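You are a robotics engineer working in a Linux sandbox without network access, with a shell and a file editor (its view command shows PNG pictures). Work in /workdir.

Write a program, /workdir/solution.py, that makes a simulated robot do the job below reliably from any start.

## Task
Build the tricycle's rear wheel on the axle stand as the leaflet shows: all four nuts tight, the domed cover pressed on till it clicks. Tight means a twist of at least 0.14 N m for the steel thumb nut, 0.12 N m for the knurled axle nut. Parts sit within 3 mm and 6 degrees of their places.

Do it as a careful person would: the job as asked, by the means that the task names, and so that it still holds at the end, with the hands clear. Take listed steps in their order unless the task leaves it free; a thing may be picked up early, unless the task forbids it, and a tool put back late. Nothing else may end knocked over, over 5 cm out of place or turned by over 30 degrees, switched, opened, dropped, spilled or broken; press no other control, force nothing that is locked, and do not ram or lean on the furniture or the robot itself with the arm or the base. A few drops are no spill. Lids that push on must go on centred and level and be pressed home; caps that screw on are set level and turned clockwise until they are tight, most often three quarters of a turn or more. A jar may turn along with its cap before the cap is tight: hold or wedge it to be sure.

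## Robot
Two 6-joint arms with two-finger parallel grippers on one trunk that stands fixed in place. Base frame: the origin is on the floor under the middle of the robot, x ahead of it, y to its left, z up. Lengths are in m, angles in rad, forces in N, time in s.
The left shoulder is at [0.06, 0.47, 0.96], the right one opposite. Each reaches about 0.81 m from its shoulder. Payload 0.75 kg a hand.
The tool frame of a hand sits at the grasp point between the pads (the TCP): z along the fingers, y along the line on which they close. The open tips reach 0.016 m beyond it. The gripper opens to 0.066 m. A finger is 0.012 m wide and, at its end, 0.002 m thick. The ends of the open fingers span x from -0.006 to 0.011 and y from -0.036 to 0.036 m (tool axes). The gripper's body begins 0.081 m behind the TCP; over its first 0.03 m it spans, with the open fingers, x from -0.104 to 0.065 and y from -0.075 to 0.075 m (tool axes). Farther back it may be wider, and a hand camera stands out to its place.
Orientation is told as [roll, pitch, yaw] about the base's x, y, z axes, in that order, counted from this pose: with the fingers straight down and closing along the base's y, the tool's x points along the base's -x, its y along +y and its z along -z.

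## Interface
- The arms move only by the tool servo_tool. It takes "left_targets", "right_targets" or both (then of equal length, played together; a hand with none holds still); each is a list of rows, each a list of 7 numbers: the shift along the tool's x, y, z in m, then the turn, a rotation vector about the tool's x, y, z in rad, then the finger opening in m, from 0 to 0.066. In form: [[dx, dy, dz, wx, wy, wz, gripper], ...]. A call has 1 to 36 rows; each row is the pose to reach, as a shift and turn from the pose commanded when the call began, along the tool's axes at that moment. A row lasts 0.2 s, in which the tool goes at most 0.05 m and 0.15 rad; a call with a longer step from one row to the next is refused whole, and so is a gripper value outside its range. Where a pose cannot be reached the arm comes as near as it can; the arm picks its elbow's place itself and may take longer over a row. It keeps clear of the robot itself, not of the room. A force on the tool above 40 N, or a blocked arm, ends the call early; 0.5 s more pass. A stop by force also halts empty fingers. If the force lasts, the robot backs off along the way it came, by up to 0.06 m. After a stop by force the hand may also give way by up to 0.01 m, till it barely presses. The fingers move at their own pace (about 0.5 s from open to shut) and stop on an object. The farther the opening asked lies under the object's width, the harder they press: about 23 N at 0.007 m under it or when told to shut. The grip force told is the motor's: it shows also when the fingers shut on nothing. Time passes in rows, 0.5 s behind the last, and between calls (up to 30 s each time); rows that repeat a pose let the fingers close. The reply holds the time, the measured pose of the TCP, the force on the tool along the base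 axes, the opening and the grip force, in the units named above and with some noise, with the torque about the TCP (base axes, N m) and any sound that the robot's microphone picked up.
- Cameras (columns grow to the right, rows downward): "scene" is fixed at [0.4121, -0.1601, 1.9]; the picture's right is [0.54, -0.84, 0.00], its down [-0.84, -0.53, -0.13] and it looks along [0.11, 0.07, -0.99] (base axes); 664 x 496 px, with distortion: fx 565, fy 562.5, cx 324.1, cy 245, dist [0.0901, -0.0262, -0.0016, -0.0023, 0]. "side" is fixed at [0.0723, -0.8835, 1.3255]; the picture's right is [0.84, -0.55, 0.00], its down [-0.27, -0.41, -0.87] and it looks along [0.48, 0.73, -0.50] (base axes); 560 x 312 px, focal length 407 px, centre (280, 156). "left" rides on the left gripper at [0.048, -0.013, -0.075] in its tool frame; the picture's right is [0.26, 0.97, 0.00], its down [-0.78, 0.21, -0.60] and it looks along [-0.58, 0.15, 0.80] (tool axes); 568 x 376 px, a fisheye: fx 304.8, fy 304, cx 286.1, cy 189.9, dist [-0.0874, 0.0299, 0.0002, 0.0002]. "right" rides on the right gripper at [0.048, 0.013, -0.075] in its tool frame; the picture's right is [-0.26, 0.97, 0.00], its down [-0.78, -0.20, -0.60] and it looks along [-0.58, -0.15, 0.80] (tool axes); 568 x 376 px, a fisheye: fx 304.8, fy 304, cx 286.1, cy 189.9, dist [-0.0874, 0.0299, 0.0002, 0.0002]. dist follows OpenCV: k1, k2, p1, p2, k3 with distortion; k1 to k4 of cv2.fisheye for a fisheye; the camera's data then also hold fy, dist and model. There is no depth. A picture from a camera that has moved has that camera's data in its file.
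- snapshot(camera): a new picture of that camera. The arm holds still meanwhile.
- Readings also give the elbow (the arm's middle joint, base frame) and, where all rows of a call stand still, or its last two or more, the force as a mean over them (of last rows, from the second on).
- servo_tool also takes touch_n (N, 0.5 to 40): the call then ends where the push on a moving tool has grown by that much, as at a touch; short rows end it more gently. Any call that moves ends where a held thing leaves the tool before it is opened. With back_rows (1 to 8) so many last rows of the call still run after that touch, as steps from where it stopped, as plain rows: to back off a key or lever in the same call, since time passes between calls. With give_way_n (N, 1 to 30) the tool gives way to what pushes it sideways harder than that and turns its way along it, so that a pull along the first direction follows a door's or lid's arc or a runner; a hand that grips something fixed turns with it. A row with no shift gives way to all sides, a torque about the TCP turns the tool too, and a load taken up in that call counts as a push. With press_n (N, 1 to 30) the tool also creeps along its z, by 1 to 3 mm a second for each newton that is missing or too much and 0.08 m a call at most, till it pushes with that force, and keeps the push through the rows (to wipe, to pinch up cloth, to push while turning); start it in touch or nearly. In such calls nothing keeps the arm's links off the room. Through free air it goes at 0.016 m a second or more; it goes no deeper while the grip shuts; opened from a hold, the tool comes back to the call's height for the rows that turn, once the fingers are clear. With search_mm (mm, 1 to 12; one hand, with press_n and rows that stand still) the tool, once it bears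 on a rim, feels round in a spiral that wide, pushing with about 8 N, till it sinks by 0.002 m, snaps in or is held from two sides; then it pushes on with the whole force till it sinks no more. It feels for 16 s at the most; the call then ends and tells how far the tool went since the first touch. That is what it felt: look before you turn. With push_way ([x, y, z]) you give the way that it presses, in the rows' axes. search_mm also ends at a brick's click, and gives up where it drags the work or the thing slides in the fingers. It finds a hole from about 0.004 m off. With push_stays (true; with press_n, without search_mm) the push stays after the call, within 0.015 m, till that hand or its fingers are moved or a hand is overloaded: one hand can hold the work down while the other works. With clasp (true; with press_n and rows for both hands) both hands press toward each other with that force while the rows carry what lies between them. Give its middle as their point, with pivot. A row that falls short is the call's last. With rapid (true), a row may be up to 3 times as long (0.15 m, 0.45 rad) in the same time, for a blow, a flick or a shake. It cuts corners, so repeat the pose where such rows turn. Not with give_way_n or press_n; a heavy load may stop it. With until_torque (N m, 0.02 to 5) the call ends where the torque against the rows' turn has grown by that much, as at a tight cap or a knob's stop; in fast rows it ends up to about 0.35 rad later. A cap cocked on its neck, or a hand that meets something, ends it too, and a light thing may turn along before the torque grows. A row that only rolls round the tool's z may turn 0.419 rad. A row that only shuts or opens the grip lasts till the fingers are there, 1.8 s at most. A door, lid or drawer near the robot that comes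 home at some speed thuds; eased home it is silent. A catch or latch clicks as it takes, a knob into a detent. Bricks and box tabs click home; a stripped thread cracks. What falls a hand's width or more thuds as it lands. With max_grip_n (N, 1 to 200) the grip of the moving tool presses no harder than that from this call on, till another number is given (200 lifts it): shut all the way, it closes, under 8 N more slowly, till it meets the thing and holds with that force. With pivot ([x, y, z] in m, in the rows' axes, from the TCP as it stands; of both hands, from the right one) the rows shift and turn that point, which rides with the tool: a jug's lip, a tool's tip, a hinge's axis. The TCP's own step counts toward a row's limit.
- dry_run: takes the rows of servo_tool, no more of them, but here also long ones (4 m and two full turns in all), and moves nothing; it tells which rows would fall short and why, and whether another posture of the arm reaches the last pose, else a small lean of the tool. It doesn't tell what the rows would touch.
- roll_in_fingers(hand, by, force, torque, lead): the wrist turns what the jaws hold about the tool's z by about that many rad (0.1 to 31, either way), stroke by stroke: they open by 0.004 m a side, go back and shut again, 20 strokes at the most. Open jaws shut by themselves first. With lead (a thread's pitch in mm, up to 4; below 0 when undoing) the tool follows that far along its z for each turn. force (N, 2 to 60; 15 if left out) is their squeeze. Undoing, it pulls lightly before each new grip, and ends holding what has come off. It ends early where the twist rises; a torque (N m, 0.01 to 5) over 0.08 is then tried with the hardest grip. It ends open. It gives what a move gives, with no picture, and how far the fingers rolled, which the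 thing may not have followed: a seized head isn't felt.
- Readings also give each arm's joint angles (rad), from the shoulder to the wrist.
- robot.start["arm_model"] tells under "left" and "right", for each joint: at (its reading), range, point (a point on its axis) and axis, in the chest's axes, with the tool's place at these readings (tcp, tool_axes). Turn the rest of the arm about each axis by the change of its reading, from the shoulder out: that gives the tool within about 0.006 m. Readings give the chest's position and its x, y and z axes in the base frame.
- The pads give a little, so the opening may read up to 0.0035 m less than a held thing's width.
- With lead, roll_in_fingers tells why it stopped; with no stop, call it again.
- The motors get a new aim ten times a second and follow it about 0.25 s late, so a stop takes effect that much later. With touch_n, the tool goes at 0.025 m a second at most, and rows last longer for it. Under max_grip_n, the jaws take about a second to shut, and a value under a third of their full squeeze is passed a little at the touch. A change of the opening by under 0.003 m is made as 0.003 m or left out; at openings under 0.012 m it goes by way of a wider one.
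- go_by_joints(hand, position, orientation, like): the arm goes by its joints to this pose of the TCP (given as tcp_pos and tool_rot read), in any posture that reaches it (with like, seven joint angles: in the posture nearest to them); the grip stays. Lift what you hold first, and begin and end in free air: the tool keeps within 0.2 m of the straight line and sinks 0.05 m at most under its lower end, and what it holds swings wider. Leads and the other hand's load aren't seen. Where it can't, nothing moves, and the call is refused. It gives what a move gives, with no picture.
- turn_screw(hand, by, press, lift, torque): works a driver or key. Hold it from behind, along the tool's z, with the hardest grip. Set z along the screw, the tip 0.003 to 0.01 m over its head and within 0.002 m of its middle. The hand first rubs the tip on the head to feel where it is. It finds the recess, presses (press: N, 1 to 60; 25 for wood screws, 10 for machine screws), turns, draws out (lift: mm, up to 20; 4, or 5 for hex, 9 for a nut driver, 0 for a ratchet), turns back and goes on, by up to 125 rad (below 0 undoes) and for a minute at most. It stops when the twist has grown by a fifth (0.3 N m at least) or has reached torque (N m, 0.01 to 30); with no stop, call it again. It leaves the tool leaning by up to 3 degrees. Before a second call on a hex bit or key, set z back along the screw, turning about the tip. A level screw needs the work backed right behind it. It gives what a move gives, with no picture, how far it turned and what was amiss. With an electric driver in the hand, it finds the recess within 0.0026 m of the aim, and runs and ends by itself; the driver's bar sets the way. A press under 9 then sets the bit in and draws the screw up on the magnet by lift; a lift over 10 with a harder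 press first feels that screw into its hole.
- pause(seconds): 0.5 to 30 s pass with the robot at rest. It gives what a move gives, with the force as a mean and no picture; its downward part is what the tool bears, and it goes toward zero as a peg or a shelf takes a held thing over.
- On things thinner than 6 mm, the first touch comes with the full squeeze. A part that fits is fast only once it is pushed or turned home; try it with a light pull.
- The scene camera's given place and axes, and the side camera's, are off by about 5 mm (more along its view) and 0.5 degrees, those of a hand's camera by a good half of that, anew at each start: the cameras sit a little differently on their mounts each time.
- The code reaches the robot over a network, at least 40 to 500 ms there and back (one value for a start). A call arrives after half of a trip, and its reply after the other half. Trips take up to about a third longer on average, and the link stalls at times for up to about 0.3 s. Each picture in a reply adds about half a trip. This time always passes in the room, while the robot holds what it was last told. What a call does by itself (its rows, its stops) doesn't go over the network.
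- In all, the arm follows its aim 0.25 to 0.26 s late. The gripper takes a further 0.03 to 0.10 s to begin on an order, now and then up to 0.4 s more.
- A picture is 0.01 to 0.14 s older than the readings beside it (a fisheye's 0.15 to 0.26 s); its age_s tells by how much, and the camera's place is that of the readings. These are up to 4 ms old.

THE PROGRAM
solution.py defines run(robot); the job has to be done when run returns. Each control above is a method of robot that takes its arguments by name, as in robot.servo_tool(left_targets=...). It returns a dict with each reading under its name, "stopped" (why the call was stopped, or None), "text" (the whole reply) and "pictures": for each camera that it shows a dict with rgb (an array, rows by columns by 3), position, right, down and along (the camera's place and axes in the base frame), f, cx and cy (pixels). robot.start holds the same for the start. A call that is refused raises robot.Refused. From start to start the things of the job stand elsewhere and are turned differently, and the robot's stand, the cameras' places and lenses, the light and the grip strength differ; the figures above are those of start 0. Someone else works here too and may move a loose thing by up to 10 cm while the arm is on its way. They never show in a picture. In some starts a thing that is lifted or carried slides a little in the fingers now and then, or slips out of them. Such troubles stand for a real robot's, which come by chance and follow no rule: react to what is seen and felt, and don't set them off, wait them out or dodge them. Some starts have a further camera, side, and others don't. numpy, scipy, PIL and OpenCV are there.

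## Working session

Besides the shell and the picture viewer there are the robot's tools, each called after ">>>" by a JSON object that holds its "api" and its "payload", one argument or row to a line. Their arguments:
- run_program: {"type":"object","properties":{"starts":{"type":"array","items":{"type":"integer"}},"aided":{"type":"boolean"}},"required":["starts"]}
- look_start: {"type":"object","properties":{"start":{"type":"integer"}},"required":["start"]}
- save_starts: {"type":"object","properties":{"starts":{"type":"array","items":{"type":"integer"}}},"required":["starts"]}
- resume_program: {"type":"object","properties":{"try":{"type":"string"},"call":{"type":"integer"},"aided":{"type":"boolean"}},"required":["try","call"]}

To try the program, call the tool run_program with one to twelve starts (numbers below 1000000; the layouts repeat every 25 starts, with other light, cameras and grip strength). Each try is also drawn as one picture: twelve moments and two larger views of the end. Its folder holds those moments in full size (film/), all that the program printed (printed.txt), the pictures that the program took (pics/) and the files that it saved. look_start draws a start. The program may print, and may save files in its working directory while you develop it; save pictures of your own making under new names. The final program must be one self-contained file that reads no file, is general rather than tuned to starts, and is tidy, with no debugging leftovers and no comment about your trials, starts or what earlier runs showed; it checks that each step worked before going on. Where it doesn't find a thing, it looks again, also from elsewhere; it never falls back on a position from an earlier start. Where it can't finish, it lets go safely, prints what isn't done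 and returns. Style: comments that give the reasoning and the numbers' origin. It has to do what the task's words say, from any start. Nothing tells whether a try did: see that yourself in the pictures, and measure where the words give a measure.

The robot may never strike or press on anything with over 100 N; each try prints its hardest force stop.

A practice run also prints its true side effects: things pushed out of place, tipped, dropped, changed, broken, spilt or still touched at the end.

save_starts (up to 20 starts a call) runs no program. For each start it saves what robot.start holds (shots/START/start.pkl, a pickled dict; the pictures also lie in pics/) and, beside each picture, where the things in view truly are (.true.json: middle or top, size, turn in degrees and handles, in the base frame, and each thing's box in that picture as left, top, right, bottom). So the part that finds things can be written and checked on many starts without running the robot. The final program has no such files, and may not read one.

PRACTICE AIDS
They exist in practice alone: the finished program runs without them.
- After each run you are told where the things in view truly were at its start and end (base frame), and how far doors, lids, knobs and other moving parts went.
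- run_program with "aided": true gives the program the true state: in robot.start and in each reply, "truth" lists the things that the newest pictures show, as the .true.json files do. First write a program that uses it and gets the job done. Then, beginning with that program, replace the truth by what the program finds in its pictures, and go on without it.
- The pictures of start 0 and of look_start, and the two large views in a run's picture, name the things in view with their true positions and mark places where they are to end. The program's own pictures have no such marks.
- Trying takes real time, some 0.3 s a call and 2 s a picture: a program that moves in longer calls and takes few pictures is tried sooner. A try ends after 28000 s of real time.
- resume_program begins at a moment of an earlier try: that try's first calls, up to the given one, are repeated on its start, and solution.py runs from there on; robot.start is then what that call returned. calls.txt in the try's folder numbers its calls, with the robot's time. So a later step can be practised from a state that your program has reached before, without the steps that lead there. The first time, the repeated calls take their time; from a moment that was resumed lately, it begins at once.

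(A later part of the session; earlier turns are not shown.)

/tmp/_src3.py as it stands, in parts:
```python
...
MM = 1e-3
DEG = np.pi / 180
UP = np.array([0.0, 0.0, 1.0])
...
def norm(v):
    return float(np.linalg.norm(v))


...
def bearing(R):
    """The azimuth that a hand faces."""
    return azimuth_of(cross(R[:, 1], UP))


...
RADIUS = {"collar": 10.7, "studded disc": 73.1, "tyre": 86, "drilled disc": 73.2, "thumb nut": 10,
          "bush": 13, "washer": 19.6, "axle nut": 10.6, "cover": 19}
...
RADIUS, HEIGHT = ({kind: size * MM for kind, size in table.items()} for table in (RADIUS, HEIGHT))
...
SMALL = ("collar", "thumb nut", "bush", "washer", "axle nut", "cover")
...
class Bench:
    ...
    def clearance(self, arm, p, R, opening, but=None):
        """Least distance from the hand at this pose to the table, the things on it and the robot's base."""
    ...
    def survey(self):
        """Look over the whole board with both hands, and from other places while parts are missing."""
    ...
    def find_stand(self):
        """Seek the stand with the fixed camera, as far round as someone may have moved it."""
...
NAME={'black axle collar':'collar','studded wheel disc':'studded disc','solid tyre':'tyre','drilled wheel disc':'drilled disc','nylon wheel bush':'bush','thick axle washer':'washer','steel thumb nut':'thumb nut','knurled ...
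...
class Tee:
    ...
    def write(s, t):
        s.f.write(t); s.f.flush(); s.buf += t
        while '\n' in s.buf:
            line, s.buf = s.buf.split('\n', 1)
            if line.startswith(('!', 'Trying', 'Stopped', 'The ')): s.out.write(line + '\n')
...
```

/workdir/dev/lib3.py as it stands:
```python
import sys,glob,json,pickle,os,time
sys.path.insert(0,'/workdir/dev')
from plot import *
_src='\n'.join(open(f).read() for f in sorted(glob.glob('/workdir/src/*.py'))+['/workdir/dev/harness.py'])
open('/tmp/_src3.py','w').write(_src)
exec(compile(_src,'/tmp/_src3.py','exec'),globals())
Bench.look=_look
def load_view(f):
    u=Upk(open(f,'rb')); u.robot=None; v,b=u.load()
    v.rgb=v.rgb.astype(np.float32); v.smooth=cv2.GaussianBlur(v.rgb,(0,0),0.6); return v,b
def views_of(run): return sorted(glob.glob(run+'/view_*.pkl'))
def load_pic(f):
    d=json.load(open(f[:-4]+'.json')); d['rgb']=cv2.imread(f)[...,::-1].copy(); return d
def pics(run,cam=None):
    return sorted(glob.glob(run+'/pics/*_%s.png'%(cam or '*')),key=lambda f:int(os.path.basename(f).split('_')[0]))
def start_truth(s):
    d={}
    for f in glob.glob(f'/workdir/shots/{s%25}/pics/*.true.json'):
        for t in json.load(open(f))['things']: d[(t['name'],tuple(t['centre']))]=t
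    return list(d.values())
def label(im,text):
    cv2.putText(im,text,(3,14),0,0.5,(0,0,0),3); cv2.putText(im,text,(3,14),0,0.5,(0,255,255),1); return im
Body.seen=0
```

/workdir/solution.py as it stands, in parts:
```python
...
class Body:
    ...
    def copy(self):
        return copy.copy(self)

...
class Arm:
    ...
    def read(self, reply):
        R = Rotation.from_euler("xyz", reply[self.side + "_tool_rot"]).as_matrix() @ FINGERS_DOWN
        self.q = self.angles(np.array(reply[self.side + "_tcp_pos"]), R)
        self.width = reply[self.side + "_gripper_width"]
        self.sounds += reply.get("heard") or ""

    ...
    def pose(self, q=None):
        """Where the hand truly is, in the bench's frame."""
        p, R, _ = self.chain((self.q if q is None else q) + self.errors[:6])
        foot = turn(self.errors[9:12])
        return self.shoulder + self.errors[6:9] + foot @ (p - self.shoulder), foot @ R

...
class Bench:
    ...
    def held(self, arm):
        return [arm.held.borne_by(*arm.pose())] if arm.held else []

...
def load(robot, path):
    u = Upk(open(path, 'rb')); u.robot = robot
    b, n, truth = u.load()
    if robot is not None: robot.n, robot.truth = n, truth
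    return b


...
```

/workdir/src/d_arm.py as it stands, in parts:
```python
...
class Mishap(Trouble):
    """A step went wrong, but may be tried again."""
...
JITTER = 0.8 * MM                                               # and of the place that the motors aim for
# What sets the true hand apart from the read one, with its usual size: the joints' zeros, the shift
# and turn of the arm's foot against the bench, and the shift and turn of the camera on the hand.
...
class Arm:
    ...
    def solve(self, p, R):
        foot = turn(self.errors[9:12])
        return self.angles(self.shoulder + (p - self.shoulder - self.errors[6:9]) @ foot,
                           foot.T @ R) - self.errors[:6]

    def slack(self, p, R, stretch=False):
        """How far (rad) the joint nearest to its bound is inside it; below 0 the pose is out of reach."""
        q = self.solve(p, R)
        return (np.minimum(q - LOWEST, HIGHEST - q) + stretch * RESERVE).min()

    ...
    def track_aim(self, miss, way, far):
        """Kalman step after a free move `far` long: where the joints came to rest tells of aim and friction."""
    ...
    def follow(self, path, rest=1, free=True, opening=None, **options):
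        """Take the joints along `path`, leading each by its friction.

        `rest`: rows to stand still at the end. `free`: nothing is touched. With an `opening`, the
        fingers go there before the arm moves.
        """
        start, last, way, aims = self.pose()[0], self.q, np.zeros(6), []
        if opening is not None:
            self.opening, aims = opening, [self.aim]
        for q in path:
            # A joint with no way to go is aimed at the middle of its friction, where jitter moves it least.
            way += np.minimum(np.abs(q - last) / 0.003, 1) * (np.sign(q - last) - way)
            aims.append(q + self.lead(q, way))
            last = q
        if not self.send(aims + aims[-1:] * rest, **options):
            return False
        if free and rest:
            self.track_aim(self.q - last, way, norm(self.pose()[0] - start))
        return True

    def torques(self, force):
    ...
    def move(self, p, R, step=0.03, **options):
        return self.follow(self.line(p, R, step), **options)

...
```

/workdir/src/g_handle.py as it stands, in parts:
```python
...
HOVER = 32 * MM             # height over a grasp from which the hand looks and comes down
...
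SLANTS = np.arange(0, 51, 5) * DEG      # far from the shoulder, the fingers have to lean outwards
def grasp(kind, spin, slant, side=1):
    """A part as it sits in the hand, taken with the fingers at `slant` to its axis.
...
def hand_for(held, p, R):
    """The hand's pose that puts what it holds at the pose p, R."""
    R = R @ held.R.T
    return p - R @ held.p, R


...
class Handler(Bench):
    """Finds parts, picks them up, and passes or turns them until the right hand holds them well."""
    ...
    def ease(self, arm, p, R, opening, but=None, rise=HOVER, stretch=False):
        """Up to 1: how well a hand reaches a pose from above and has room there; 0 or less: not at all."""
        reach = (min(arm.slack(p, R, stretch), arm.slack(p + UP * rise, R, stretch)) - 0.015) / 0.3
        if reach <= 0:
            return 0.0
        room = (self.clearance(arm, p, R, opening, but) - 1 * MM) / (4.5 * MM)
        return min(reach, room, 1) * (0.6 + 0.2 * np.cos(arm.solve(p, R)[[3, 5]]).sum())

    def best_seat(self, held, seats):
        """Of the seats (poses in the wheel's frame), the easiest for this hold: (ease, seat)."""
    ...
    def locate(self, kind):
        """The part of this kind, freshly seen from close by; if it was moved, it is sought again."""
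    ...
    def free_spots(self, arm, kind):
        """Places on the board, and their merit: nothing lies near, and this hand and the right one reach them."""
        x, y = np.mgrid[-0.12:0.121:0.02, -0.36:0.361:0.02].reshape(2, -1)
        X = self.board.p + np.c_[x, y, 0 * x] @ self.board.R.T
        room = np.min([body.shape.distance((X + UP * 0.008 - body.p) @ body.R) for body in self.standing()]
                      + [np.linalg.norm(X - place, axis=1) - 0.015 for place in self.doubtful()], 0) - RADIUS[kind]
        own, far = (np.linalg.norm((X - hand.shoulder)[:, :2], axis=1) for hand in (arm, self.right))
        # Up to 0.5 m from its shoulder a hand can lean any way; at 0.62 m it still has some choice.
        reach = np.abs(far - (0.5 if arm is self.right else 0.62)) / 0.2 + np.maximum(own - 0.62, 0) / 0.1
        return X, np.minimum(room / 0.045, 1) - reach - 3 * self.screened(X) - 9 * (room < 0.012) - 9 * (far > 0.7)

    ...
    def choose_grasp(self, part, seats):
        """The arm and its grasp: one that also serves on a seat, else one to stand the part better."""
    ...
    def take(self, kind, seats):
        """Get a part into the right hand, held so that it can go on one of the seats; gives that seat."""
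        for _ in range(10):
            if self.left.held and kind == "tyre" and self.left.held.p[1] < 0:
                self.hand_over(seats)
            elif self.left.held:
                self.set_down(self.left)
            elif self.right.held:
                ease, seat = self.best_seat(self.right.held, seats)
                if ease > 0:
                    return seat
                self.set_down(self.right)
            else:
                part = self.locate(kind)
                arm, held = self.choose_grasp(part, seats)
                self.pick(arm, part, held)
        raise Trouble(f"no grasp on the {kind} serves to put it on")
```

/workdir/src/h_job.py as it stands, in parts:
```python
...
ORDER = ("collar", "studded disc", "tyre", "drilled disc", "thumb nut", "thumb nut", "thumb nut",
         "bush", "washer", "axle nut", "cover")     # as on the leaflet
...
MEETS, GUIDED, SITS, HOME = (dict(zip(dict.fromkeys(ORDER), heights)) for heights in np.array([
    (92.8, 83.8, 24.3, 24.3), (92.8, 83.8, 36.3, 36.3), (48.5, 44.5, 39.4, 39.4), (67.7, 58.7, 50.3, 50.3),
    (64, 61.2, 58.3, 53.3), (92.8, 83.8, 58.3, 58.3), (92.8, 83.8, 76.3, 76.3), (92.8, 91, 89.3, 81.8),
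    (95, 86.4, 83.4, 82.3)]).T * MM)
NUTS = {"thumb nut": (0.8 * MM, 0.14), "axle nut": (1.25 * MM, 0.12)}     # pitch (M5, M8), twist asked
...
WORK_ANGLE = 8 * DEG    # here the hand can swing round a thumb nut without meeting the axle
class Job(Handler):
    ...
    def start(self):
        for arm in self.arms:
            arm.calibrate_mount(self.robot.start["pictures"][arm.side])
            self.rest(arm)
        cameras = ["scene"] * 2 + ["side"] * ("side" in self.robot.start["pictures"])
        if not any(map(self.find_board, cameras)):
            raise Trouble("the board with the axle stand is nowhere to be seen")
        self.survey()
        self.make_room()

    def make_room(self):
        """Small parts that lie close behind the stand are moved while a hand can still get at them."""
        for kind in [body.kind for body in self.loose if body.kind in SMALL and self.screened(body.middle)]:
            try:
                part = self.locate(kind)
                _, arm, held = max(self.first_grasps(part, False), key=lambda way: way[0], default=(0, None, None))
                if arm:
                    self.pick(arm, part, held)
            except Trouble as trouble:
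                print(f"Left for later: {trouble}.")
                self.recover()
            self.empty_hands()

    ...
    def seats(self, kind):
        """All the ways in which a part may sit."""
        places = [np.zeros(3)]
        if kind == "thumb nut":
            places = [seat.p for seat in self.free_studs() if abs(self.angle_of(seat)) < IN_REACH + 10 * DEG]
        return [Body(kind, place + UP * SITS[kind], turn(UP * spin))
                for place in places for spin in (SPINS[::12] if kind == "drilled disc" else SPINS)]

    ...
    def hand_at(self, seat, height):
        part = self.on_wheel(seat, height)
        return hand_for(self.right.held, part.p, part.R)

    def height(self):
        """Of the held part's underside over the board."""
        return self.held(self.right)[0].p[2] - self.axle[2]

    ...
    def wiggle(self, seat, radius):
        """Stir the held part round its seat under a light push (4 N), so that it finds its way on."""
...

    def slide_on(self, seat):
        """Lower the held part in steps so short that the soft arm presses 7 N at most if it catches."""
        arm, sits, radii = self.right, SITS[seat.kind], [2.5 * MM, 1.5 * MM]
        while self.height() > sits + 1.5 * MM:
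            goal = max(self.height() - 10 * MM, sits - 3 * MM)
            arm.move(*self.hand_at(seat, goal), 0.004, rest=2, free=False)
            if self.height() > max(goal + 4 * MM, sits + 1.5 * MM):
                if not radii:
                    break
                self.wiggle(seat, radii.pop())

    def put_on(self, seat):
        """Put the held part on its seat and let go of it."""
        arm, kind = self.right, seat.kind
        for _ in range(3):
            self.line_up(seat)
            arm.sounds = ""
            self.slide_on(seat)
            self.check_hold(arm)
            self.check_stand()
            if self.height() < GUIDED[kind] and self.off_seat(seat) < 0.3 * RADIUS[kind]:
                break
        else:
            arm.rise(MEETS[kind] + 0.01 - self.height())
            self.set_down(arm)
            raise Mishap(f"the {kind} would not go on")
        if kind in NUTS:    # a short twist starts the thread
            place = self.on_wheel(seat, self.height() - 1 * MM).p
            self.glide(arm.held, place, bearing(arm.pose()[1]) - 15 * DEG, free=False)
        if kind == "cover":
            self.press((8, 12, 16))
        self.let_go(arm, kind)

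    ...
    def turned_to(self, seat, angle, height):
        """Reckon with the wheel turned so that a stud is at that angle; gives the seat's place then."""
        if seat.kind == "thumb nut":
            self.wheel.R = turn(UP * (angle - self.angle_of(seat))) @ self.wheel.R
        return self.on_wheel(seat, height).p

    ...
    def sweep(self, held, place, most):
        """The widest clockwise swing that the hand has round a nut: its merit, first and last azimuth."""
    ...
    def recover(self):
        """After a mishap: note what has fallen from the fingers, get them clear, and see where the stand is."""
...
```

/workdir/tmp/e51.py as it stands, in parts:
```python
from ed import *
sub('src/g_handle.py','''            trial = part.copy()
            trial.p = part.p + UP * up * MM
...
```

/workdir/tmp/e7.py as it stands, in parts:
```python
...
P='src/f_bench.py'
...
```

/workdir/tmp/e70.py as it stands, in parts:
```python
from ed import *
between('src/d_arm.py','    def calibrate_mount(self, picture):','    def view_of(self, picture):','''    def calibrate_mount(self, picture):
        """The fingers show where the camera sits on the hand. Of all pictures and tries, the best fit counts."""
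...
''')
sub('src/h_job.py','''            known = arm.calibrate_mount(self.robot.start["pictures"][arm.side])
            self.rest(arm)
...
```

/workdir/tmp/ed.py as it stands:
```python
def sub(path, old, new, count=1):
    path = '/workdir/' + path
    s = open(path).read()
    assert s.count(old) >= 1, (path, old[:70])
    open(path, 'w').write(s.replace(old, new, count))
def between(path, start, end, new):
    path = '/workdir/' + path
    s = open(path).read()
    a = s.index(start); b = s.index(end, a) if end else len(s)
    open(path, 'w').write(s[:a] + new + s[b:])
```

```bash
cd /workdir; cat dev/harness.py; cat exp/full.py; ls runs/042_start133 | head -20; sed -n 720,736p runs/042_start133/calls.txt | cut -c1-220
```

```text
# ===================================================================== dev harness
import pickle, os, time, sys, traceback
np.set_printoptions(precision=1, suppress=True, linewidth=200)
NAME={'black axle collar':'collar','studded wheel disc':'studded disc','solid tyre':'tyre','drilled wheel disc':'drilled disc','nylon wheel bush':'bush','thick axle washer':'washer','steel thumb nut':'thumb nut','knurled axle nut':'axle nut','domed axle cover':'cover','axle stand':'stand','wheel board':'board'}


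class Log:
    def __init__(s, robot):
        s.r, s.start, s.Refused, s.n, s.log, s.truth, s.t = robot, robot.start, robot.Refused, 0, [], {}, 0
        s.pic, s.first_truth = 0, None
        s.take(robot.start)

    def take(s, rep):
        s.t = rep.get('t', s.t)
        s.last_truth = rep.get('truth') or []
        for t in s.last_truth:
            if t['name'] not in s.truth: s.truth[t['name']] = t

    def __getattr__(s, n):
        if n.startswith('__'): raise AttributeError(n)
        def f(**kw):
            rep = getattr(s.r, n)(**kw)
            s.n += 1
            s.take(rep)
            s.log.append(dict(n=s.n, call=n, kw=kw, rep={k: v for k, v in rep.items() if k != 'pictures'}))
            if rep.get('stopped') and 'torque grew' not in rep['stopped']: print('!  [%d] stopped: %s' % (s.n, rep['stopped'][:110]))
            if rep.get('heard'): print('%s  [%d] heard %s' % (' ' if rep['heard'] == 'snap' else '!', s.n, rep['heard']))
            return rep
        return f


class Pk(pickle.Pickler):
    def persistent_id(s, o):
        if isinstance(o, Log): return ('robot',)
        if isinstance(o, View) and not getattr(o, 'keep', 0): return ('none',)
        if isinstance(o, Shape) and any(v is o for v in SHAPES.values()): return ('shape', [k for k, v in SHAPES.items() if v is o][0])
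        if isinstance(o, type) and o.__name__ in ('Shape', 'Bench', 'Handler', 'Arm', 'Body', 'View', 'Job') : return ('class', o.__name__)
        return None


class Upk(pickle.Unpickler):
    def persistent_load(s, i):
        return None if i[0] == 'none' else s.robot if i[0] == 'robot' else SHAPES[i[1]] if i[0] == 'shape' else globals()[i[1]]


def save(b, tag):
    with open('state_%s.pkl' % tag, 'wb') as f: Pk(f).dump((b, b.robot.n, b.robot.truth))
    print('== state %s at call %d, t=%.0f, cpu=%.0f' % (tag, b.robot.n, b.robot.t, time.process_time()))


def load(robot, path):
    u = Upk(open(path, 'rb')); u.robot = robot
    b, n, truth = u.load()
    if robot is not None: robot.n, robot.truth = n, truth
    return b


def true_of(b, p):
    w = b.robot.truth['thick axle washer']['centre']
    S = np.array([w[0] + 0.15, w[1] - 0.23, 0.7487])
    yaw = wrap(azimuth_of(b.board.R[:, 0]), np.pi)
    return S + turn(-UP * yaw) @ (p - b.board.p - b.board.R @ AXLE)


def compare(b, things):
    for t in things:
        k = NAME.get(t['name'])
        if k in (None, 'stand', 'board'): continue
        c = [x for x in b.loose if x.kind == k]
        x = min(c, key=lambda x: norm(true_of(b, x.middle) - t['centre']), default=None)
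        if x is None or norm(true_of(b, x.middle) - t['centre']) > 0.03: print('   MISSING', k, t['centre'], t.get('tilt'))
        else:
            e = (true_of(b, x.middle) - t['centre']) * 1e3
            tl = x.tilt / DEG
            if k in EITHER_WAY_UP: tl = min(tl, 180 - tl)
            if norm(e[:2]) > 2 or abs(e[2]) > 2.5 or abs(tl - (t.get('tilt') or 0)) > 4: print('   %s err %s tilt %.0f/%s m %.2f' % (k, e, tl, t.get('tilt'), x.match))
    if len(b.loose + b.built) != 11: print('   count', len(b.loose + b.built), [x.kind for x in b.loose])


def show(view, bodies, name, scale=2, crop=None, hiders=(), gain=1.0):
    im = np.clip(view.rgb[..., ::-1] * gain, 0, 255).astype(np.uint8)
    x0, y0, x1, y1 = [int(c) for c in crop] if crop is not None else (0, 0, view.width, view.height)
    x0 = max(x0, 0); y0 = max(y0, 0)
    im = cv2.resize(im[y0:y1, x0:x1], None, fx=scale, fy=scale, interpolation=cv2.INTER_CUBIC)
    for i, b in enumerate(bodies):
        l, uv, n, num = visible_edges(view, b, list(bodies) + list(hiders))
        for u in uv:
            c = ((u - (x0, y0) + 0.5) * scale - 0.5)
            cv2.circle(im, (int(c[0] * 16), int(c[1] * 16)), 12 if scale >= 2 else 8, [(255, 255, 0), (255, 0, 255), (0, 255, 0), (0, 255, 255)][i % 4], -1, cv2.LINE_AA, 4)
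    if name: cv2.imwrite(name + '.jpg', im, [cv2.IMWRITE_JPEG_QUALITY, 92])
    return im


_look = Bench.look
def look(self, arm, *a, **k):
    view = _look(self, arm, *a, **k)
    view.call = self.robot.n
    with open('view_%03d.pkl' % view.call, 'wb') as f:
        v = copy.copy(view); v.rgb = np.clip(v.rgb, 0, 255).astype(np.uint8); v.smooth = v.field = None; v.keep = 1
        Pk(f).dump((v, self))
    return view
Bench.look = look


class Tee:
    """everything goes to out.txt; only lines that start with ! are printed"""
    def __init__(s, out): s.out, s.f, s.buf = out, open('out.txt', 'w'), ''
    def write(s, t):
        s.f.write(t); s.f.flush(); s.buf += t
        while '\n' in s.buf:
            line, s.buf = s.buf.split('\n', 1)
            if line.startswith(('!', 'Trying', 'Stopped', 'The ')): s.out.write(line + '\n')
    def flush(s): pass


_run = run
def run(robot):
    pickle.dump(robot.start, open('start.pkl', 'wb'))
    robot = Log(robot)
    sys.stdout = Tee(sys.stdout)
    try:
        go(robot)
    except Exception:
        traceback.print_exc(file=sys.stdout); print('! crashed', traceback.format_exc().split('\n')[-2])
    finally:
        pickle.dump(robot.log, open('log.pkl', 'wb'))
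        print('!end: calls %d t=%.0f cpu=%.0f' % (robot.n, robot.t, time.process_time()))


def truth_of(b, body):
    e = true_of(b, body.middle)
    c = [t for t in b.robot.last_truth if NAME.get(t['name']) == body.kind]
    t = min(c, key=lambda t: norm(e - t['centre']), default=None)
    if t is None: return ''
    return 'est-true %s z %.1f tilt %s yaw %s' % ((e - t['centre']) * 1e3, t['foot_top_z'][0] * 1e3 - 748.7, t['tilt'], t['yaw'])


def trace(cls, name, before=None, after=None):
    f = getattr(cls, name)
    def g(self, *a, **k):
        x = before(self, *a, **k) if before else None
        r = f(self, *a, **k)
        if after: after(self, x, r, *a, **k)
        return r
    setattr(cls, name, g)

def say(b, *a): print(' [%d]' % b.robot.n, *a)
def frame(arm): return turn(UP * bearing(arm.pose()[1]))

def t_survey(b, x, r):
    say(b, 'survey: missing', b.missing())
    if b.robot.first_truth and not b.built and not hasattr(b, 'surveyed'): b.surveyed = 1; compare(b, b.robot.first_truth)
trace(Bench, 'survey', after=t_survey)
def t_board(b, x, r, camera): b.robot.first_truth = b.robot.last_truth
trace(Bench, 'find_board', after=t_board)
def t_place(b, x, r, arm, view, *a):
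    if not view.placed: say(b, 'view not placed')
    elif norm(b.axle - x) > 1.2 * MM: say(b, 'stand shifted', (b.axle - x) / MM, 'match %.2f/%.2f' % (view.match, view.stand.match))
trace(Bench, 'place', lambda b, *a: b.axle.copy(), t_place)
def t_pick(b, arm, part, held, giver=None):
    R = hand_for(held, part.p, part.R)[1]
    say(b, 'pick', part.kind, arm.side, 'at', (part.p - b.axle) / MM, 'tilt %.0f' % (part.tilt / DEG), 'slant %.0f az %.0f' % (np.arccos(-held.R[2, 2]) / DEG, bearing(R) / DEG), 'seat ease %.2f' % (b.best_seat(held, b.seats(part.kind))[0] if b.seats(part.kind) else -1))
trace(Handler, 'pick', t_pick)
def t_close(b, x, r, arm, kind):
    if not getattr(b, 'screwing', 0): say(b, '  closed %.1f of %.1f' % (arm.width / MM, GRIPS[kind][0] / MM), b.robot.log[-1]['rep'][arm.side + '_gripper_force'], 'moved', (arm.pose()[0] - x) @ frame(arm) / MM)
trace(Handler, 'close_on', lambda b, arm, kind: arm.pose()[0], t_close)
def t_hold(b, old, body, arm):
    R = arm.pose()[1]
    say(b, '  hold m %.2f/%.2f n %d' % (body.match, body.all_round, body.seen), 'shift', R @ (arm.held.middle - old.middle) @ frame(arm) / MM, 'turn', R @ rotvec(arm.held.R @ old.R.T) @ frame(arm) / DEG, 'w %.1f' % (arm.width / MM), truth_of(b, b.held(arm)[0]))
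trace(Handler, 'check_hold', lambda b, arm: arm.held, t_hold)
trace(Handler, 'set_down', lambda b, arm: say(b, 'set down', arm.side))
def t_settle(arm, n, r, p, R, *a):
    e = (arm.pose()[0] - p) @ frame(arm) / MM
    print('      settle', arm.robot.n - n, e, rotvec(arm.pose()[1] @ R.T) @ frame(arm) / DEG) if norm(e) > 1.5 and arm.robot.n - n else 0
    STATS.append((arm.robot.n - n, norm(e)))
STATS = []
trace(Arm, 'settle', lambda arm, *a: arm.robot.n, t_settle)
def where(b, seat):
    h, = b.held(b.right); s = b.on_wheel(seat, 0); F = frame(b.right)
    return '%s tilt %s' % ((h.p - s.p) @ F / MM, rotvec(h.R @ s.R.T) @ F / DEG)
trace(Job, 'put_on', lambda b, seat: say(b, 'put on', seat.kind, 'ease %.2f' % b.best_seat(b.right.held, [seat])[0], 'angle %.0f' % (b.angle_of(seat) / DEG) * (seat.kind == 'thumb nut')))
for _n in ('line_up', 'wiggle', 'slide_on'):
    trace(Job, _n, after=lambda b, x, r, seat, *a, n=_n: say(b, ' ', n, where(b, seat)))
def t_gauge(b, x, part, view, seat):
    say(b, '  gauge', part and 'm %.2f/%.2f n %d %s tilt %.1f %s' % (part.match, part.all_round, part.seen, (part.p - b.on_wheel(seat, 0).p) / MM, part.tilt / DEG, truth_of(b, part)))
trace(Job, 'gauge', after=t_gauge)
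def t_glide(b, x, r, held, place, azimuth, **k):
    arm = b.right; p, R = arm.pose(); rep = b.robot.log[-1]['rep']
    d = (p - b.hand_on(held, place, bearing(R))[0]) @ turn(UP * azimuth_of(place - arm.shoulder)) / MM
    if not r or norm(d) > globals().get('DMIN', 7) or k.get('until_torque', 0) > 0.07 or not getattr(b, 'screwing', 0):
        say(b, '  glide', k.get('until_torque', ''), 'STOP' * (not r), 'az %.0f -> %.0f (%.0f)' % (x / DEG, bearing(R) / DEG, azimuth / DEG), d, 'Tz %.2f w %.1f t %.1f' % (rep['right_torque'][2], arm.width / MM, rep['t']))
    b.turned = getattr(b, 'turned', 0) + (x - bearing(R)) * (arm.opening == 0)
trace(Job, 'glide', lambda b, *a, **k: bearing(b.right.pose()[1]), t_glide)
def t_screw(b, *a): b.screwing, b.turned = 1, 0; say(b, 'screw')
def t_screwed(b, *a): b.screwing = 0; say(b, 'tight after %.1f turns' % (b.turned / 2 / np.pi))
trace(Job, 'screw', t_screw, t_screwed)
trace(Job, 'turn_wheel', lambda b, seat, h, by: say(b, 'turn wheel from %.0f by %.0f' % (b.angle_of(seat) / DEG, by / DEG)), lambda b, x, r, seat, h, by: say(b, '  now at %.0f' % (b.angle_of(seat) / DEG)))
trace(Job, 'press_dome', lambda b, seat: print('! press dome'))
trace(Arm, 'push', lambda arm, f: print('   push', f) if norm(f) else 0)
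trace(Job, 'enter', after=lambda b, x, r, seat: save(b, '%02d' % len(b.built)))
trace(Job, 'start', after=lambda b, x, r: save(b, '00'))
trace(Job, 'recover', lambda b: save(b, 'mishap%d' % b.robot.n))

def final(b):
    """truth of the finished wheel"""
    b.robot.snapshot(camera='scene'); T = b.robot.last_truth
    S = [t for t in T if t['name'] == 'axle stand']
    s = np.array(STATS); print('settles', len(s), 'mean tries %.2f' % s[:, 0].mean(), 'err pct', np.percentile(s[:, 1], (50, 90, 100))) if len(s) else 0
    for t in T:
        if NAME.get(t['name']): print('  truth', NAME[t['name']], (np.array(t['centre']) - true_of(b, b.axle)) * 1e3, 'tilt', t['tilt'], 'z %.1f' % (t['foot_top_z'][0] * 1e3 - 748.7))
trace(Job, 'finish', after=lambda b, x, r: final(b) if b.robot.truth else 0)

def resume(robot, path, recover=False):
    b = load(robot, path)
    robot.first_truth = None
    try:
        if recover: b.recover()
        for kind in ORDER[len(b.built):]: b.mount(kind)
        print('The wheel is built')
    except Trouble as t: print('Stopped', t)
    b.finish()

def t_stand(b, x, r): say(b, 'find_stand moved', (b.axle - x) / MM)
trace(Bench, 'find_stand', lambda b: b.axle.copy(), t_stand)

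class Enough(Exception): pass
T0 = time.time()
_take = Log.take
def take(s, rep):
    _take(s, rep)
    if time.time() - T0 > 125 * 60: raise Enough('real time is up')
Log.take = take
def t_rec(b):
    b.n_mis = getattr(b, "n_mis", 0) + 1
    if b.n_mis > 7: raise Enough('too many mishaps')
trace(Job, 'recover', t_rec)
trace(Job, 'enter', after=lambda *a: print('   real %.0f min' % ((time.time() - T0) / 60)))

def go(robot):
    _run(robot)
calls.txt
film
film.png
log.pkl
out.txt
pics
printed.txt
solution.py
start.pkl
state_00.pkl
state_01.pkl
state_02.pkl
state_03.pkl
state_04.pkl
state_05.pkl
state_06.pkl
state_07.pkl
state_08.pkl
state_09.pkl
state_10.pkl
720 1689.4 s servo_tool
721 1693.2 s servo_tool
722 1693.3 s snapshot
723 1697.9 s servo_tool
724 1698.1 s snapshot
725 1703.2 s servo_tool
726 1703.3 s snapshot
727 1708.7 s servo_tool
728 1708.8 s snapshot
729 1712.9 s servo_tool
730 1715.2 s servo_tool
731 1717.5 s servo_tool
732 1719.8 s servo_tool
733 1723.0 s servo_tool
734 1724.4 s servo_tool
735 1725.5 s servo_tool
736 1727.0 s servo_tool
```

```bash
cd /workdir; python3 - <<'EOF'
import glob,re,numpy as np
rows=[]
for f in sorted(glob.glob('runs/03[79]_*/out.txt')+glob.glob('runs/04[012]_*/out.txt')):
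    prev=''
    for l in open(f):
        m=re.match(r'\s+settle (\d+) \[([^\]]*)\]',l)
        if m:
            e=np.array(m[2].split(),float); rows.append((np.linalg.norm(e),f[5:-8],int(m[1]),e,prev[:100]))
        elif re.match(r' \[\d+\] (pick|put on|screw|turn)',l): prev=l.strip()
rows.sort(key=lambda r:-r[0])
print(len(rows))
for r in rows[:22]: print('%.1f'%r[0],*r[1:])
EOF
grep -n -A12 "\[72[0-9]\] pick" runs/042_start133/out.txt | cut -c1-200; grep -n "set down\|pick washer" runs/042_start133/out.txt | cut -c1-160
```

```text
810
49.4 037_start54 6 [ -7.7 -22.   43.6] [621] pick axle nut right at [-215.   138.2   -2.8] tilt 26 slant 0 az -176 seat ease 1.00
47.2 037_start54 6 [ -8.3 -24.6  39.4] [661] pick axle nut right at [-214.9  138.8   -2.6] tilt 25 slant 0 az -177 seat ease 1.00
46.5 037_start54 6 [-10.9 -23.7  38.5] [681] pick axle nut right at [-214.9  138.8   -2.7] tilt 25 slant 0 az -177 seat ease 1.00
46.4 037_start54 6 [ -9.2 -22.5  39.5] [641] pick axle nut right at [-214.9  138.5   -2.8] tilt 25 slant 0 az -176 seat ease 1.00
43.3 042_start133 4 [ 5.7 21.5 37.2] [726] pick washer right at [-93.2  23.6  -0.2] tilt 0 slant 35 az 10 seat ease 0.67
42.6 037_start68 6 [ -7.   40.5 -11.2] [674] pick axle nut right at [-211.2  -77.7    1.5] tilt 90 slant 45 az -177 seat ease 0.68
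42.5 037_start54 6 [ -6.1 -14.7  39.4] [601] pick axle nut right at [-215.2  137.6   -2.5] tilt 25 slant 0 az -176 seat ease 1.00
39.7 037_start54 6 [-1.5 -6.4 39.2] [581] pick axle nut right at [-215.1  139.6   -3.7] tilt 27 slant 0 az -179 seat ease 1.00
35.2 037_start54 4 [-10.9 -20.9  26.1] [681] pick axle nut right at [-214.9  138.8   -2.7] tilt 25 slant 0 az -177 seat ease 1.00
32.7 037_start54 4 [ -7.5 -17.5  26.6] [641] pick axle nut right at [-214.9  138.5   -2.8] tilt 25 slant 0 az -176 seat ease 1.00
31.9 037_start54 4 [ -7.3 -17.9  25.4] [661] pick axle nut right at [-214.9  138.8   -2.6] tilt 25 slant 0 az -177 seat ease 1.00
31.2 037_start54 4 [ -4.9 -13.8  27.5] [621] pick axle nut right at [-215.   138.2   -2.8] tilt 26 slant 0 az -176 seat ease 1.00
27.8 037_start54 4 [-1.  -4.3 27.4] [581] pick axle nut right at [-215.1  139.6   -3.7] tilt 27 slant 0 az -179 seat ease 1.00
27.4 037_start54 4 [-4.2 -9.1 25.5] [601] pick axle nut right at [-215.2  137.6   -2.5] tilt 25 slant 0 az -176 seat ease 1.00
23.4 037_start68 4 [-12.1  20.    0.8] [674] pick axle nut right at [-211.2  -77.7    1.5] tilt 90 slant 45 az -177 seat ease 0.68
22.8 042_start128 5 [ 4.9  2.6 22.1] [160] put on drilled disc ease 0.14
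12.7 042_start128 5 [ 3.5  1.5 12.1] [160] put on drilled disc ease 0.14
12.7 037_start54 4 [ 9.1 -0.3  8.8] [701] pick axle nut right at [-219.1  139.1    0. ] tilt 0 slant 0 az 60 seat ease 1.00
11.5 037_start54 4 [ 2.1  0.5 11.3] [721] pick axle nut right at [-230.9  142.4   -3.7] tilt 10 slant 0 az 27 seat ease 1.00
9.0 042_start128 5 [3.1 1.3 8.3] [160] put on drilled disc ease 0.14
8.9 042_start140 6 [-1.9  3.5  8. ] [543] pick thumb nut right at [   6.4 -165.8   20.1] tilt 180 slant 140 az -114 seat ease 0.00
8.8 039_start53 3 [-2.1  1.8 -8.4] [697] screw
232: [726] pick washer right at [-93.2  23.6  -0.2] tilt 0 slant 35 az 10 seat ease 0.67
233-      settle 4 [ 5.7 21.5 37.2] [ 2.1 -3.7  2.7]
234-!  [733] stopped: stopped in row 13 (right hand): the force on the tool passed its limit at 40 N (the readings are from after th
235-Trying again: stopped in row 13 (right hand): the force on the tool passed its limit at 40 N (the readings are from after the stop); the commanded pose is now the measured one.
236-== state mishap733 at call 733, t=1723, cpu=136
237- [740] find_stand moved [0. 0. 0.]
238- [742] pick washer right at [-93.1  23.8  -0.2] tilt 0 slant 30 az 10 seat ease 0.41
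239- [744] stand shifted [4.2 0.2 0. ] match 0.39/0.30
240-      settle 4 [ 0.6 -4.  -0.8] [-0.3  0.6 -0.6]
241- [754]   closed 37.0 of 39.2 32.7 moved [-0.1  0.4  0.1]
242- [756] stand shifted [-3.9  0.3  0. ] match 0.47/0.47
243- [756]   hold m 0.67/0.52 n 182 shift [2.3 0.2 1.2] turn [-0.2  0.9  0. ] w 37.0 est-true [-3.5  1.2  0. ] z 24.3 tilt 1 yaw -133.0
244- [756] put on washer ease 0.49 
6: [23] set down left
209: [656] set down left
227: [701] pick washer left at [-151.8  229.9    7.8] tilt 0 slant 20 az 10 seat ease 0.00
230: [712] set down left
232: [726] pick washer right at [-93.2  23.6  -0.2] tilt 0 slant 35 az 10 seat ease 0.67
238: [742] pick washer right at [-93.1  23.8  -0.2] tilt 0 slant 30 az 10 seat ease 0.41
```

```bash
cd /workdir; ls runs/042_start137/pics | head -12; cat exp/test4.py | head -60; cat tmp/fake.py | head -50; ls runs | tail -40 | tr '\n' ' '
```

```text
000_left.json
000_left.png
000_right.json
000_right.png
000_scene.json
000_scene.png
000_side.json
000_side.png
004_scene.json
004_scene.png
006_right.json
006_right.png

class Enough(Exception): pass
T0 = time.time()
S_NO = int(os.getcwd().split('start')[-1])
_take = Log.take
def take(s, rep):
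    _take(s, rep)
    if time.time() - T0 > 125 * 60: raise Enough('real time is up')
Log.take = take
def t_rec(b):
    b.n_mis = getattr(b, "n_mis", 0) + 1
    if b.n_mis > 7: raise Enough('too many mishaps')
trace(Job, 'recover', t_rec)
trace(Job, 'enter', after=lambda *a: print('   real %.0f min' % ((time.time() - T0) / 60)))

if S_NO in (127, 132, 137, 141, 146):      # exercise the press on the dome
    _press = Job.press
    Job.press = lambda b, forces: _press(b, forces) if len(forces) > 3 else None
if S_NO in (128, 147):      # as if the stand had been moved
    def t_moved(b, x, r, seat):
        if len(b.built) == (3 if S_NO == 128 else 7):
            print('! belief of the stand shifted')
            b.set_stand(b.axle + (0.03, 0.04, 0), azimuth_of(b.stand.R[:, 0]) + 0.12, azimuth_of(b.wheel.R[:, 0]) + 0.12)
    trace(Job, 'enter', after=t_moved)
if S_NO in (133, 144):      # a nut falls into the dish
    def t_drop(b, seat):
        if seat.kind == 'thumb nut' and len(b.built) == 4 and not getattr(b, 'dropped', 0):
            b.dropped = 1; print('! dropping the nut')
            s = Body(seat.kind, turn(UP * (0.8 if b.angle_of(seat) < 0 else -0.8)) @ seat.p, seat.R)
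            b.cross_to(b.right, *b.hand_at(s, CROSSING)); b.right.move(*b.hand_at(s, 0.075), 0.01, rest=2)
            b.right.grip(0.03); b.right.rise(0.03); b.right.grip(0)
            raise Mishap('dropped on purpose')
    trace(Job, 'put_on', t_drop)

def go(robot):
    _run(robot)
import sys; sys.path.insert(0,'/workdir/dev')
from lib3 import *
import lib3; lib3.save=lambda *a:0
run=glob.glob('/workdir/runs/037_start60')[0]
class Fake:
    class Refused(Exception): pass
    n=0; first_truth=None; last_truth=[]; truth={}; t=0; log=[dict(rep=dict(right_torque=[0,0,0],t=0,right_gripper_force=0,left_gripper_force=0))]; strokes=0
    def servo_tool(s,**k):
        s.n+=1; side='right' if 'right_targets' in k else 'left'; arm=getattr(s.b,side); row=np.array(k[side+'_targets'][-1])
        p,R,_=arm.chain(arm.aim); q=arm.angles(p+R@row[:3],R@turn(row[3:6])); q=q-arm.lead(q,np.sign(q-arm.q)*(np.abs(q-arm.q)>0.02)); p,R,_=arm.chain(q)
        s.strokes+='until_torque' in k
        return {side+'_tcp_pos':p+np.array([0.001,0,0])*bool(k.get('rapid')),side+'_tool_rot':Rotation.from_matrix(R@FINGERS_DOWN).as_euler('xyz'),side+'_gripper_width':max(row[6],0.019),'stopped':'torque grew' if 'until_torque' in k and s.strokes>12 else None,'text':''}
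    def snapshot(s,camera):
        s.n+=1; arm=getattr(s.b,camera); d=load_pic(pics(run,camera)[5]); p,R,_=arm.chain(arm.q); o,A=arm.mount(); d['position']=p+R@o; d['right'],d['down'],d['along']=(R@A).T
        return dict(pictures={camera:d})
f=Fake(); u=Upk(open(run+'/state_04.pkl','rb')); u.robot=f; b,_,_=u.load(); f.b=b; b.setbacks,b.failed=3,[]; b.find_stand=lambda:0
seat=b.seats('thumb nut')[0]
b.screw(seat,SITS['thumb nut'])
b.recover()
try: b.take('bush',b.seats('bush'))
except Trouble as t: print('T',t)
037_start68 037_start72 038_start54 039_start53 039_start57 039_start58 039_start63 039_start64 039_start65 039_start69 039_start71 039_start73 039_start79 039_start86 039_start93 040_start65 041_start100 041_start101 041_start104 041_start105 041_start106 041_start109 041_start110 041_start113 041_start114 041_start117 041_start120 041_start124 042_start127 042_start128 042_start132 042_start133 042_start136 042_start137 042_start140 042_start141 042_start143 042_start144 042_start146 042_start147 
```

```bash
cd /workdir; cat > tmp/replay.py <<'EOF'
"""replay a logged run offline with its own solution.py; record the misses of the free moves"""
import sys,os,pickle,json,cv2,numpy as np,io,contextlib
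run=os.path.abspath(sys.argv[1]); name=os.path.basename(run)
d='/tmp/rp/'+name; os.makedirs(d,exist_ok=True); os.chdir(d)
log=pickle.load(open(run+'/log.pkl','rb'))
class Stub:
    class Refused(Exception): pass
    start=pickle.load(open(run+'/start.pkl','rb')); n=0; dev=0
    def call(s,name,kw):
        e=log[s.n]; s.n+=1
        assert e['call']==name,(s.n,name)
        rep=dict(e['rep'])
        if name=='snapshot':
            f='%s/pics/%03d_%s'%(run,s.n,kw['camera']); p=json.load(open(f+'.json')); p['rgb']=cv2.imread(f+'.png')[...,::-1].copy(); rep['pictures']={kw['camera']:p}
        else:
            k=[k for k in kw if k.endswith('targets')][0]
            s.dev=max(s.dev,np.abs(np.array(kw[k][-1])-e['kw'][k][-1]).max())
        return rep
    def snapshot(s,**k): return s.call('snapshot',k)
    def servo_tool(s,**k): return s.call('servo_tool',k)
G={'__name__':'x'}; exec(compile(open(run+'/solution.py').read(),'sol','exec'),G)
G['Bench'].look=G['_look']; G['save']=lambda *a:0
M=[]; stub=Stub(); _t=G['Arm'].track_aim
def ta(arm,miss,way,far):
    f=sys._getframe(1); c=[]
    while f and len(c)<6: c.append(f.f_code.co_name); f=f.f_back
    M.append((stub.n,(arm.pose()[0]-arm.pose(arm.q-miss)[0])*1e3,far,arm.held and arm.held.kind,[x for x in c[1:] if x!='g'][:3])); _t(arm,miss,way,far)
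G['Arm'].track_aim=ta
out=sys.stdout
sys.stdout=io.StringIO()
G['run'](stub)
sys.stdout=out
pickle.dump(M,open('/tmp/rp/%s.pkl'%name,'wb'))
e=np.array([np.linalg.norm(m[1]) for m in M]); print(name,'calls',stub.n,len(log),'dev %.4f'%stub.dev,'n',len(e),np.percentile(e,(50,90,99,100)).round(1))
for i in np.argsort(-e)[:4]: print('   ',M[i][0],M[i][1].round(1),'%.2f'%M[i][2],*M[i][3:])
EOF
export OMP_NUM_THREADS=1 OPENBLAS_NUM_THREADS=1
(for s in 127 136 143; do timeout 270 python3 tmp/replay.py runs/042_start$s; done > /tmp/rpa.txt 2>&1 &) ; for s in 132 137 141; do timeout 190 python3 tmp/replay.py runs/042_start$s; done 2>&1; cat /tmp/rpa.txt
```

```text
042_start132 calls 7 792 dev 0.0000 n 2 [2.3 2.8 2.9 2.9]
    4 [ 0.1 -0.6 -2.8] 0.30 None ['cross_to', 'look_at', 'survey']
    6 [ 1.6 -0.5 -0.3] 0.15 None ['cross_to', 'look_at', 'survey']
Traceback (most recent call last):
  File "/workdir/tmp/replay.py", line 34, in <module>
    e=np.array([np.linalg.norm(m[1]) for m in M]); print(name,'calls',stub.n,len(log),'dev %.4f'%stub.dev,'n',len(e),np.percentile(e,(50,90,99,100)).round(1))
                                                                                                                     ~~~~~~~~~~~~~^^^^^^^^^^^^^^^^^^
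IndexError: index -1 is out of bounds for axis 0 with size 0
042_start141 calls 7 804 dev 0.0000 n 2 [2.1 2.3 2.3 2.3]
    4 [-0.4 -0.2 -2.3] 0.30 None ['cross_to', 'look_at', 'survey']
    6 [-0.7 -1.7 -0.2] 0.16 None ['cross_to', 'look_at', 'survey']
Traceback (most recent call last):
  File "/workdir/tmp/replay.py", line 34, in <module>
    e=np.array([np.linalg.norm(m[1]) for m in M]); print(name,'calls',stub.n,len(log),'dev %.4f'%stub.dev,'n',len(e),np.percentile(e,(50,90,99,100)).round(1))
                                                                                                                     ~~~~~~~~~~~~~^^^^^^^^^^^^^^^^^^
IndexError: index -1 is out of bounds for axis 0 with size 0
042_start136 calls 7 743 dev 0.0000 n 2 [2.4 3.  3.2 3.2]
    4 [-0.8 -1.3 -2.8] 0.27 None ['cross_to', 'look_at', 'survey']
    6 [ 1.2  0.8 -0.8] 0.16 None ['cross_to', 'look_at', 'survey']
Traceback (most recent call last):
  File "/workdir/tmp/replay.py", line 34, in <module>
    e=np.array([np.linalg.norm(m[1]) for m in M]); print(name,'calls',stub.n,len(log),'dev %.4f'%stub.dev,'n',len(e),np.percentile(e,(50,90,99,100)).round(1))
                                                                                                                     ~~~~~~~~~~~~~^^^^^^^^^^^^^^^^^^
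IndexError: index -1 is out of bounds for axis 0 with size 0
```

```bash
cd /workdir; python3 - <<'EOF'
s=open('tmp/replay.py').read()
s=s.replace("f='%s/pics/%03d_%s'%(run,s.n,kw['camera']);","f=P.pop(0)[:-4]; assert f.endswith(kw['camera']),f;")
s=s.replace("class Stub:","import glob\nP=sorted((f for f in glob.glob(run+'/pics/*.png') if not os.path.basename(f).startswith('000')),key=lambda f:int(os.path.basename(f).split('_')[0]))\nclass Stub:")
s=s.replace("sys.stdout=out\n","sys.stdout=out\nif stub.n<len(log): print(open('out.txt').read()[-600:])\n")
open('tmp/replay.py','w').write(s)
EOF
export OMP_NUM_THREADS=1 OPENBLAS_NUM_THREADS=1
(for s in 136 143; do timeout 270 python3 tmp/replay.py runs/042_start$s; done > /tmp/rpa.txt 2>&1 &) ; for s in 137 141; do timeout 270 python3 tmp/replay.py runs/042_start$s; done 2>&1 | tail -30; sleep 15; tail -30 /tmp/rpa.txt
```

```text
042_start137 calls 759 759 dev 0.0000 n 369 [1.3 3.1 4.8 5.9]
    103 [2.2 1.5 5.3] 0.04 None ['move', 'rise', 'let_go']
    583 [2.7 1.3 4.8] 0.04 None ['move', 'rise', 'let_go']
    92 [0.5 2.9 4. ] 0.01 None ['move', 'settle', 'pick']
    113 [-2.4 -0.2 -4.2] 0.03 tyre ['move', 'rise', 'pick']
042_start141 calls 804 804 dev 0.0000 n 390 [1.3 3.1 5.8 7. ]
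    99 [1.8 1.2 6.7] 0.04 None ['move', 'rise', 'let_go']
    109 [-2.4  1.2 -5.9] 0.03 tyre ['move', 'rise', 'pick']
    122 [ 0.3 -0.4  6.2] 0.06 None ['move', 'rise', 'let_go']
    138 [1.5 1.2 5.7] 0.04 None ['move', 'rise', 'let_go']
042_start136 calls 743 743 dev 0.0000 n 355 [1.2 3.4 6.5 8.7]
    107 [-2.9  1.1 -8.1] 0.02 tyre ['move', 'rise', 'pick']
    96 [2.5 1.3 6.8] 0.04 None ['move', 'rise', 'let_go']
    519 [-2.9  5.1 -3.2] 0.02 None ['glide', 'screw', 'mount']
    121 [-0.8 -1.5  6.4] 0.06 None ['move', 'rise', 'let_go']
```

```bash
cd /workdir; cat /tmp/rpa.txt | tail -5; python3 - <<'EOF'
import sys; sys.path.insert(0,'/workdir/dev')
from lib3 import *
for s in range(25):
    T=start_truth(s); S=np.array([t for t in T if t['name']=='axle stand'][0]['centre'])
    for t in T:
        k=NAME.get(t['name'])
        if k in SMALL:
            d=(np.array(t['centre'])-S)[:2]*1e3
            if norm(d)<150: print(s,k,d,'%.0f'%norm(d),'screened' if norm(d-(60,0))<135 else '')
EOF
```

```text
042_start143 calls 755 755 dev 0.0000 n 356 [1.1 2.7 5.  5.8]
    129 [-1.4 -1.2 -5.5] 0.03 tyre ['move', 'rise', 'pick']
    96 [-2.3 -0.  -5.1] 0.03 studded disc ['move', 'rise', 'pick']
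    22 [0.6 2.1 5.1] 0.04 None ['cross_to', 'pick', 'make_room']
    517 [-3.2  2.9 -3.4] 0.01 None ['glide', 'screw', 'mount']Traceback (most recent call last):
  File "<stdin>", line 4, in <module>
IndexError: list index out of range
```

```bash
cd /workdir; ls shots | tr '\n' ' '; python3 - <<'EOF'
import sys; sys.path.insert(0,'/workdir/dev')
from lib3 import *
for s in range(25):
    T=start_truth(s)
    W=[t for t in T if t['name']=='thick axle washer']
    if not W: print(s,'none'); continue
    S=np.array(W[0]['centre'])+(0.15,-0.23,0)
    for t in T:
        k=NAME.get(t['name'])
        if k in SMALL:
            d=(np.array(t['centre'])-S)[:2]*1e3
            if norm(d)<150: print(s,k,d,'%.0f'%norm(d),'screened' if norm(d-(60,0))<135 else '')
EOF
```

```text
0 1 10 11 12 13 14 15 16 17 18 19 2 20 21 22 23 24 3 4 5 6 7 8 9 1 cover [-129.  -31.] 133 
2 thumb nut [-131.    4.] 131 
4 cover [137. -23.] 139 screened
5 thumb nut [-137.  -46.] 145 
5 thumb nut [-147.    1.] 147 
7 thumb nut [ -77. -124.] 146 
8 thumb nut [ -88. -116.] 146 
8 thumb nut [-144.   29.] 147 
12 cover [-134.   33.] 138 
14 cover [-137.  -38.] 142 
16 thumb nut [-148.    4.] 148 
16 thumb nut [-137.   57.] 148 
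16 cover [ -32. -114.] 118 
18 thumb nut [118.  -7.] 118 screened
18 cover [ -80. -124.] 148 
21 cover [-132.   41.] 138 
22 thumb nut [-127.   48.] 136 
23 thumb nut [-148.    2.] 148 
```

```bash
cd /workdir/tmp; cat > e71.py <<'EOF'
from ed import *
# a blocked free move
sub('src/d_arm.py','''        if free and rest:
            self.track_aim(''','''        if free and rest:
            if norm(self.pose()[0] - self.pose(last)[0]) > HELD_UP:
                raise Mishap(f"something is in the {self.side} hand's way")
            self.track_aim(''')
sub('src/d_arm.py','''# What sets the true hand apart''','''HELD_UP = 15 * MM       # a free move ends within 9 mm of its goal, even with the tyre's weight
# What sets the true hand apart''')
# the tyre
between('src/h_job.py','    def slide_on(self, seat):','    def put_on(self, seat):','''    def slide_on(self, seat):
        """Lower the held part in steps so short that the soft arm presses 7 N at most if it catches."""
        arm, radii = self.right, [2.5 * MM, 1.5 * MM]
        # The tyre is left to slide its last bit: pushed home, it may jam the inner fingertip against the disc.
        enough = GUIDED["tyre"] if seat.kind == "tyre" else SITS[seat.kind] + 1.5 * MM
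        while self.height() > enough:
            goal = max(self.height() - 10 * MM, enough - 4.5 * MM)
            arm.move(*self.hand_at(seat, goal), 0.004, rest=2, free=False)
            if self.height() > max(goal + 4 * MM, enough):
                if not radii:
                    break
                self.wiggle(seat, radii.pop())

''')
# room on the way down
sub('src/g_handle.py','''        room = (self.clearance(arm, p, R, opening, but) - 1 * MM) / (4.5 * MM)
        return min(reach, room, 1)''','''        gap = self.clearance(arm, p, R, opening, but)
        if gap > 1 * MM and "studded disc" in self.built and not stretch:   # the wheel overhangs the board
            gap = min(gap, *(self.clearance(arm, p + UP * up, R, opening, but) for up in (0.02, 0.04, 0.06)))
        return min(reach, (gap - 1 * MM) / (4.5 * MM), 1)''')
sub('src/g_handle.py','''        own, far = (np''','''        if kind in SMALL:   # not under the wheel's rim
            room = np.minimum(room, np.linalg.norm(X - self.axle, axis=1) - RADIUS["tyre"] - RADIUS[kind])
        own, far = (np''')
sub('src/g_handle.py','''        for _ in range(10):
            if self.left.held and kind''','''        for attempt in range(10):
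            if self.left.held and kind''')
sub('src/g_handle.py','''            else:
                part = self.locate(kind)
                arm, held = self.choose''','''            else:
                if attempt > 3:     # a stand that was moved would explain why no grasp serves
                    self.find_stand()
                part = self.locate(kind)
                arm, held = self.choose''')
sub('src/h_job.py','''        self.survey()
        self.make_room()
''','''        try:
            self.survey()
        except Mishap:      # what is still missing is sought when its turn comes
            self.recover()
        self.make_room()
''')
EOF
python3 e71.py; cd ..; cat > tmp/cmp_ease.py <<'EOF'
import sys; sys.path.insert(0,'/workdir/dev')
from lib3 import *
new=Handler.ease
def old(self, arm, p, R, opening, but=None, rise=HOVER, stretch=False):
    reach = (min(arm.slack(p, R, stretch), arm.slack(p + UP * rise, R, stretch)) - 0.015) / 0.3
    if reach <= 0: return 0.0
    room = (self.clearance(arm, p, R, opening, but) - 1 * MM) / (4.5 * MM)
    return min(reach, room, 1) * (0.6 + 0.2 * np.cos(arm.solve(p, R)[[3, 5]]).sum())
cnt=[0,0]
def both(self,*a,**k):
    e0,e1=old(self,*a,**k),new(self,*a,**k)
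    if e0>0:
        cnt[0]+=1; cnt[1]+=abs(e0-e1)>0.02
    return e1
for run in sys.argv[1:]:
  for n in (2,3,4,6,7,8,9,10):
    f='/workdir/runs/%s/state_%02d.pkl'%(run,n)
    if not os.path.exists(f): continue
    b=load(None,f); kind=ORDER[n]; b.failed=[]
    part=max([x for x in b.loose if x.kind==kind],key=lambda x:x.merit,default=None)
    if part is None or not b.seats(kind): continue
    res=[]
    for e in (old,both):
        Handler.ease=e; cnt[:]=0,0; t=time.time()
        try:
            arm,held=b.choose_grasp(part,b.seats(kind)); se,seat=b.best_seat(held,b.seats(kind))
            res.append('%s sl %.0f az %.0f se %.2f'%(arm.side,np.arccos(-held.R[2,2])/DEG,bearing(hand_for(held,part.p,part.R)[1])/DEG,se))
            if kind in NUTS:
                place=b.turned_to(seat,WORK_ANGLE,HOME[kind])
                m,fi,la,h=max(((*b.sweep(h,place,45*DEG),h) for h in (grasp(kind,0,s) for s in SLANTS)),key=lambda w:w[0]); res[-1]+=' sweep %.0f'%((fi-la)/DEG)
        except Trouble as x: res.append(str(x))
    if res[0]!=res[1] or cnt[1]: print(run[-3:],kind,(part.p-b.axle)/MM,cnt,'%.1fs'%(time.time()-t),res[0],'' if res[0]==res[1] else '=> '+res[1])
EOF
export OMP_NUM_THREADS=1 OPENBLAS_NUM_THREADS=1; (timeout 500 python3 tmp/cmp_ease.py 042_start141 042_start133 042_start137 > /tmp/a.txt 2>&1 &); timeout 500 python3 tmp/cmp_ease.py 042_start127 042_start146 041_start101 039_start64; cat /tmp/a.txt
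```

```text
127 thumb nut [-185.9   49.1    0. ] [417, np.int64(0)] 1.3s right sl 25 az 80 se 0.85 sweep 90 => right sl 25 az 80 se 0.86 sweep 90
146 thumb nut [-139.2 -168.8   -0. ] [531, np.int64(0)] 1.5s right sl 25 az -20 se 0.76 sweep 90 => right sl 20 az -10 se 0.73 sweep 90
```

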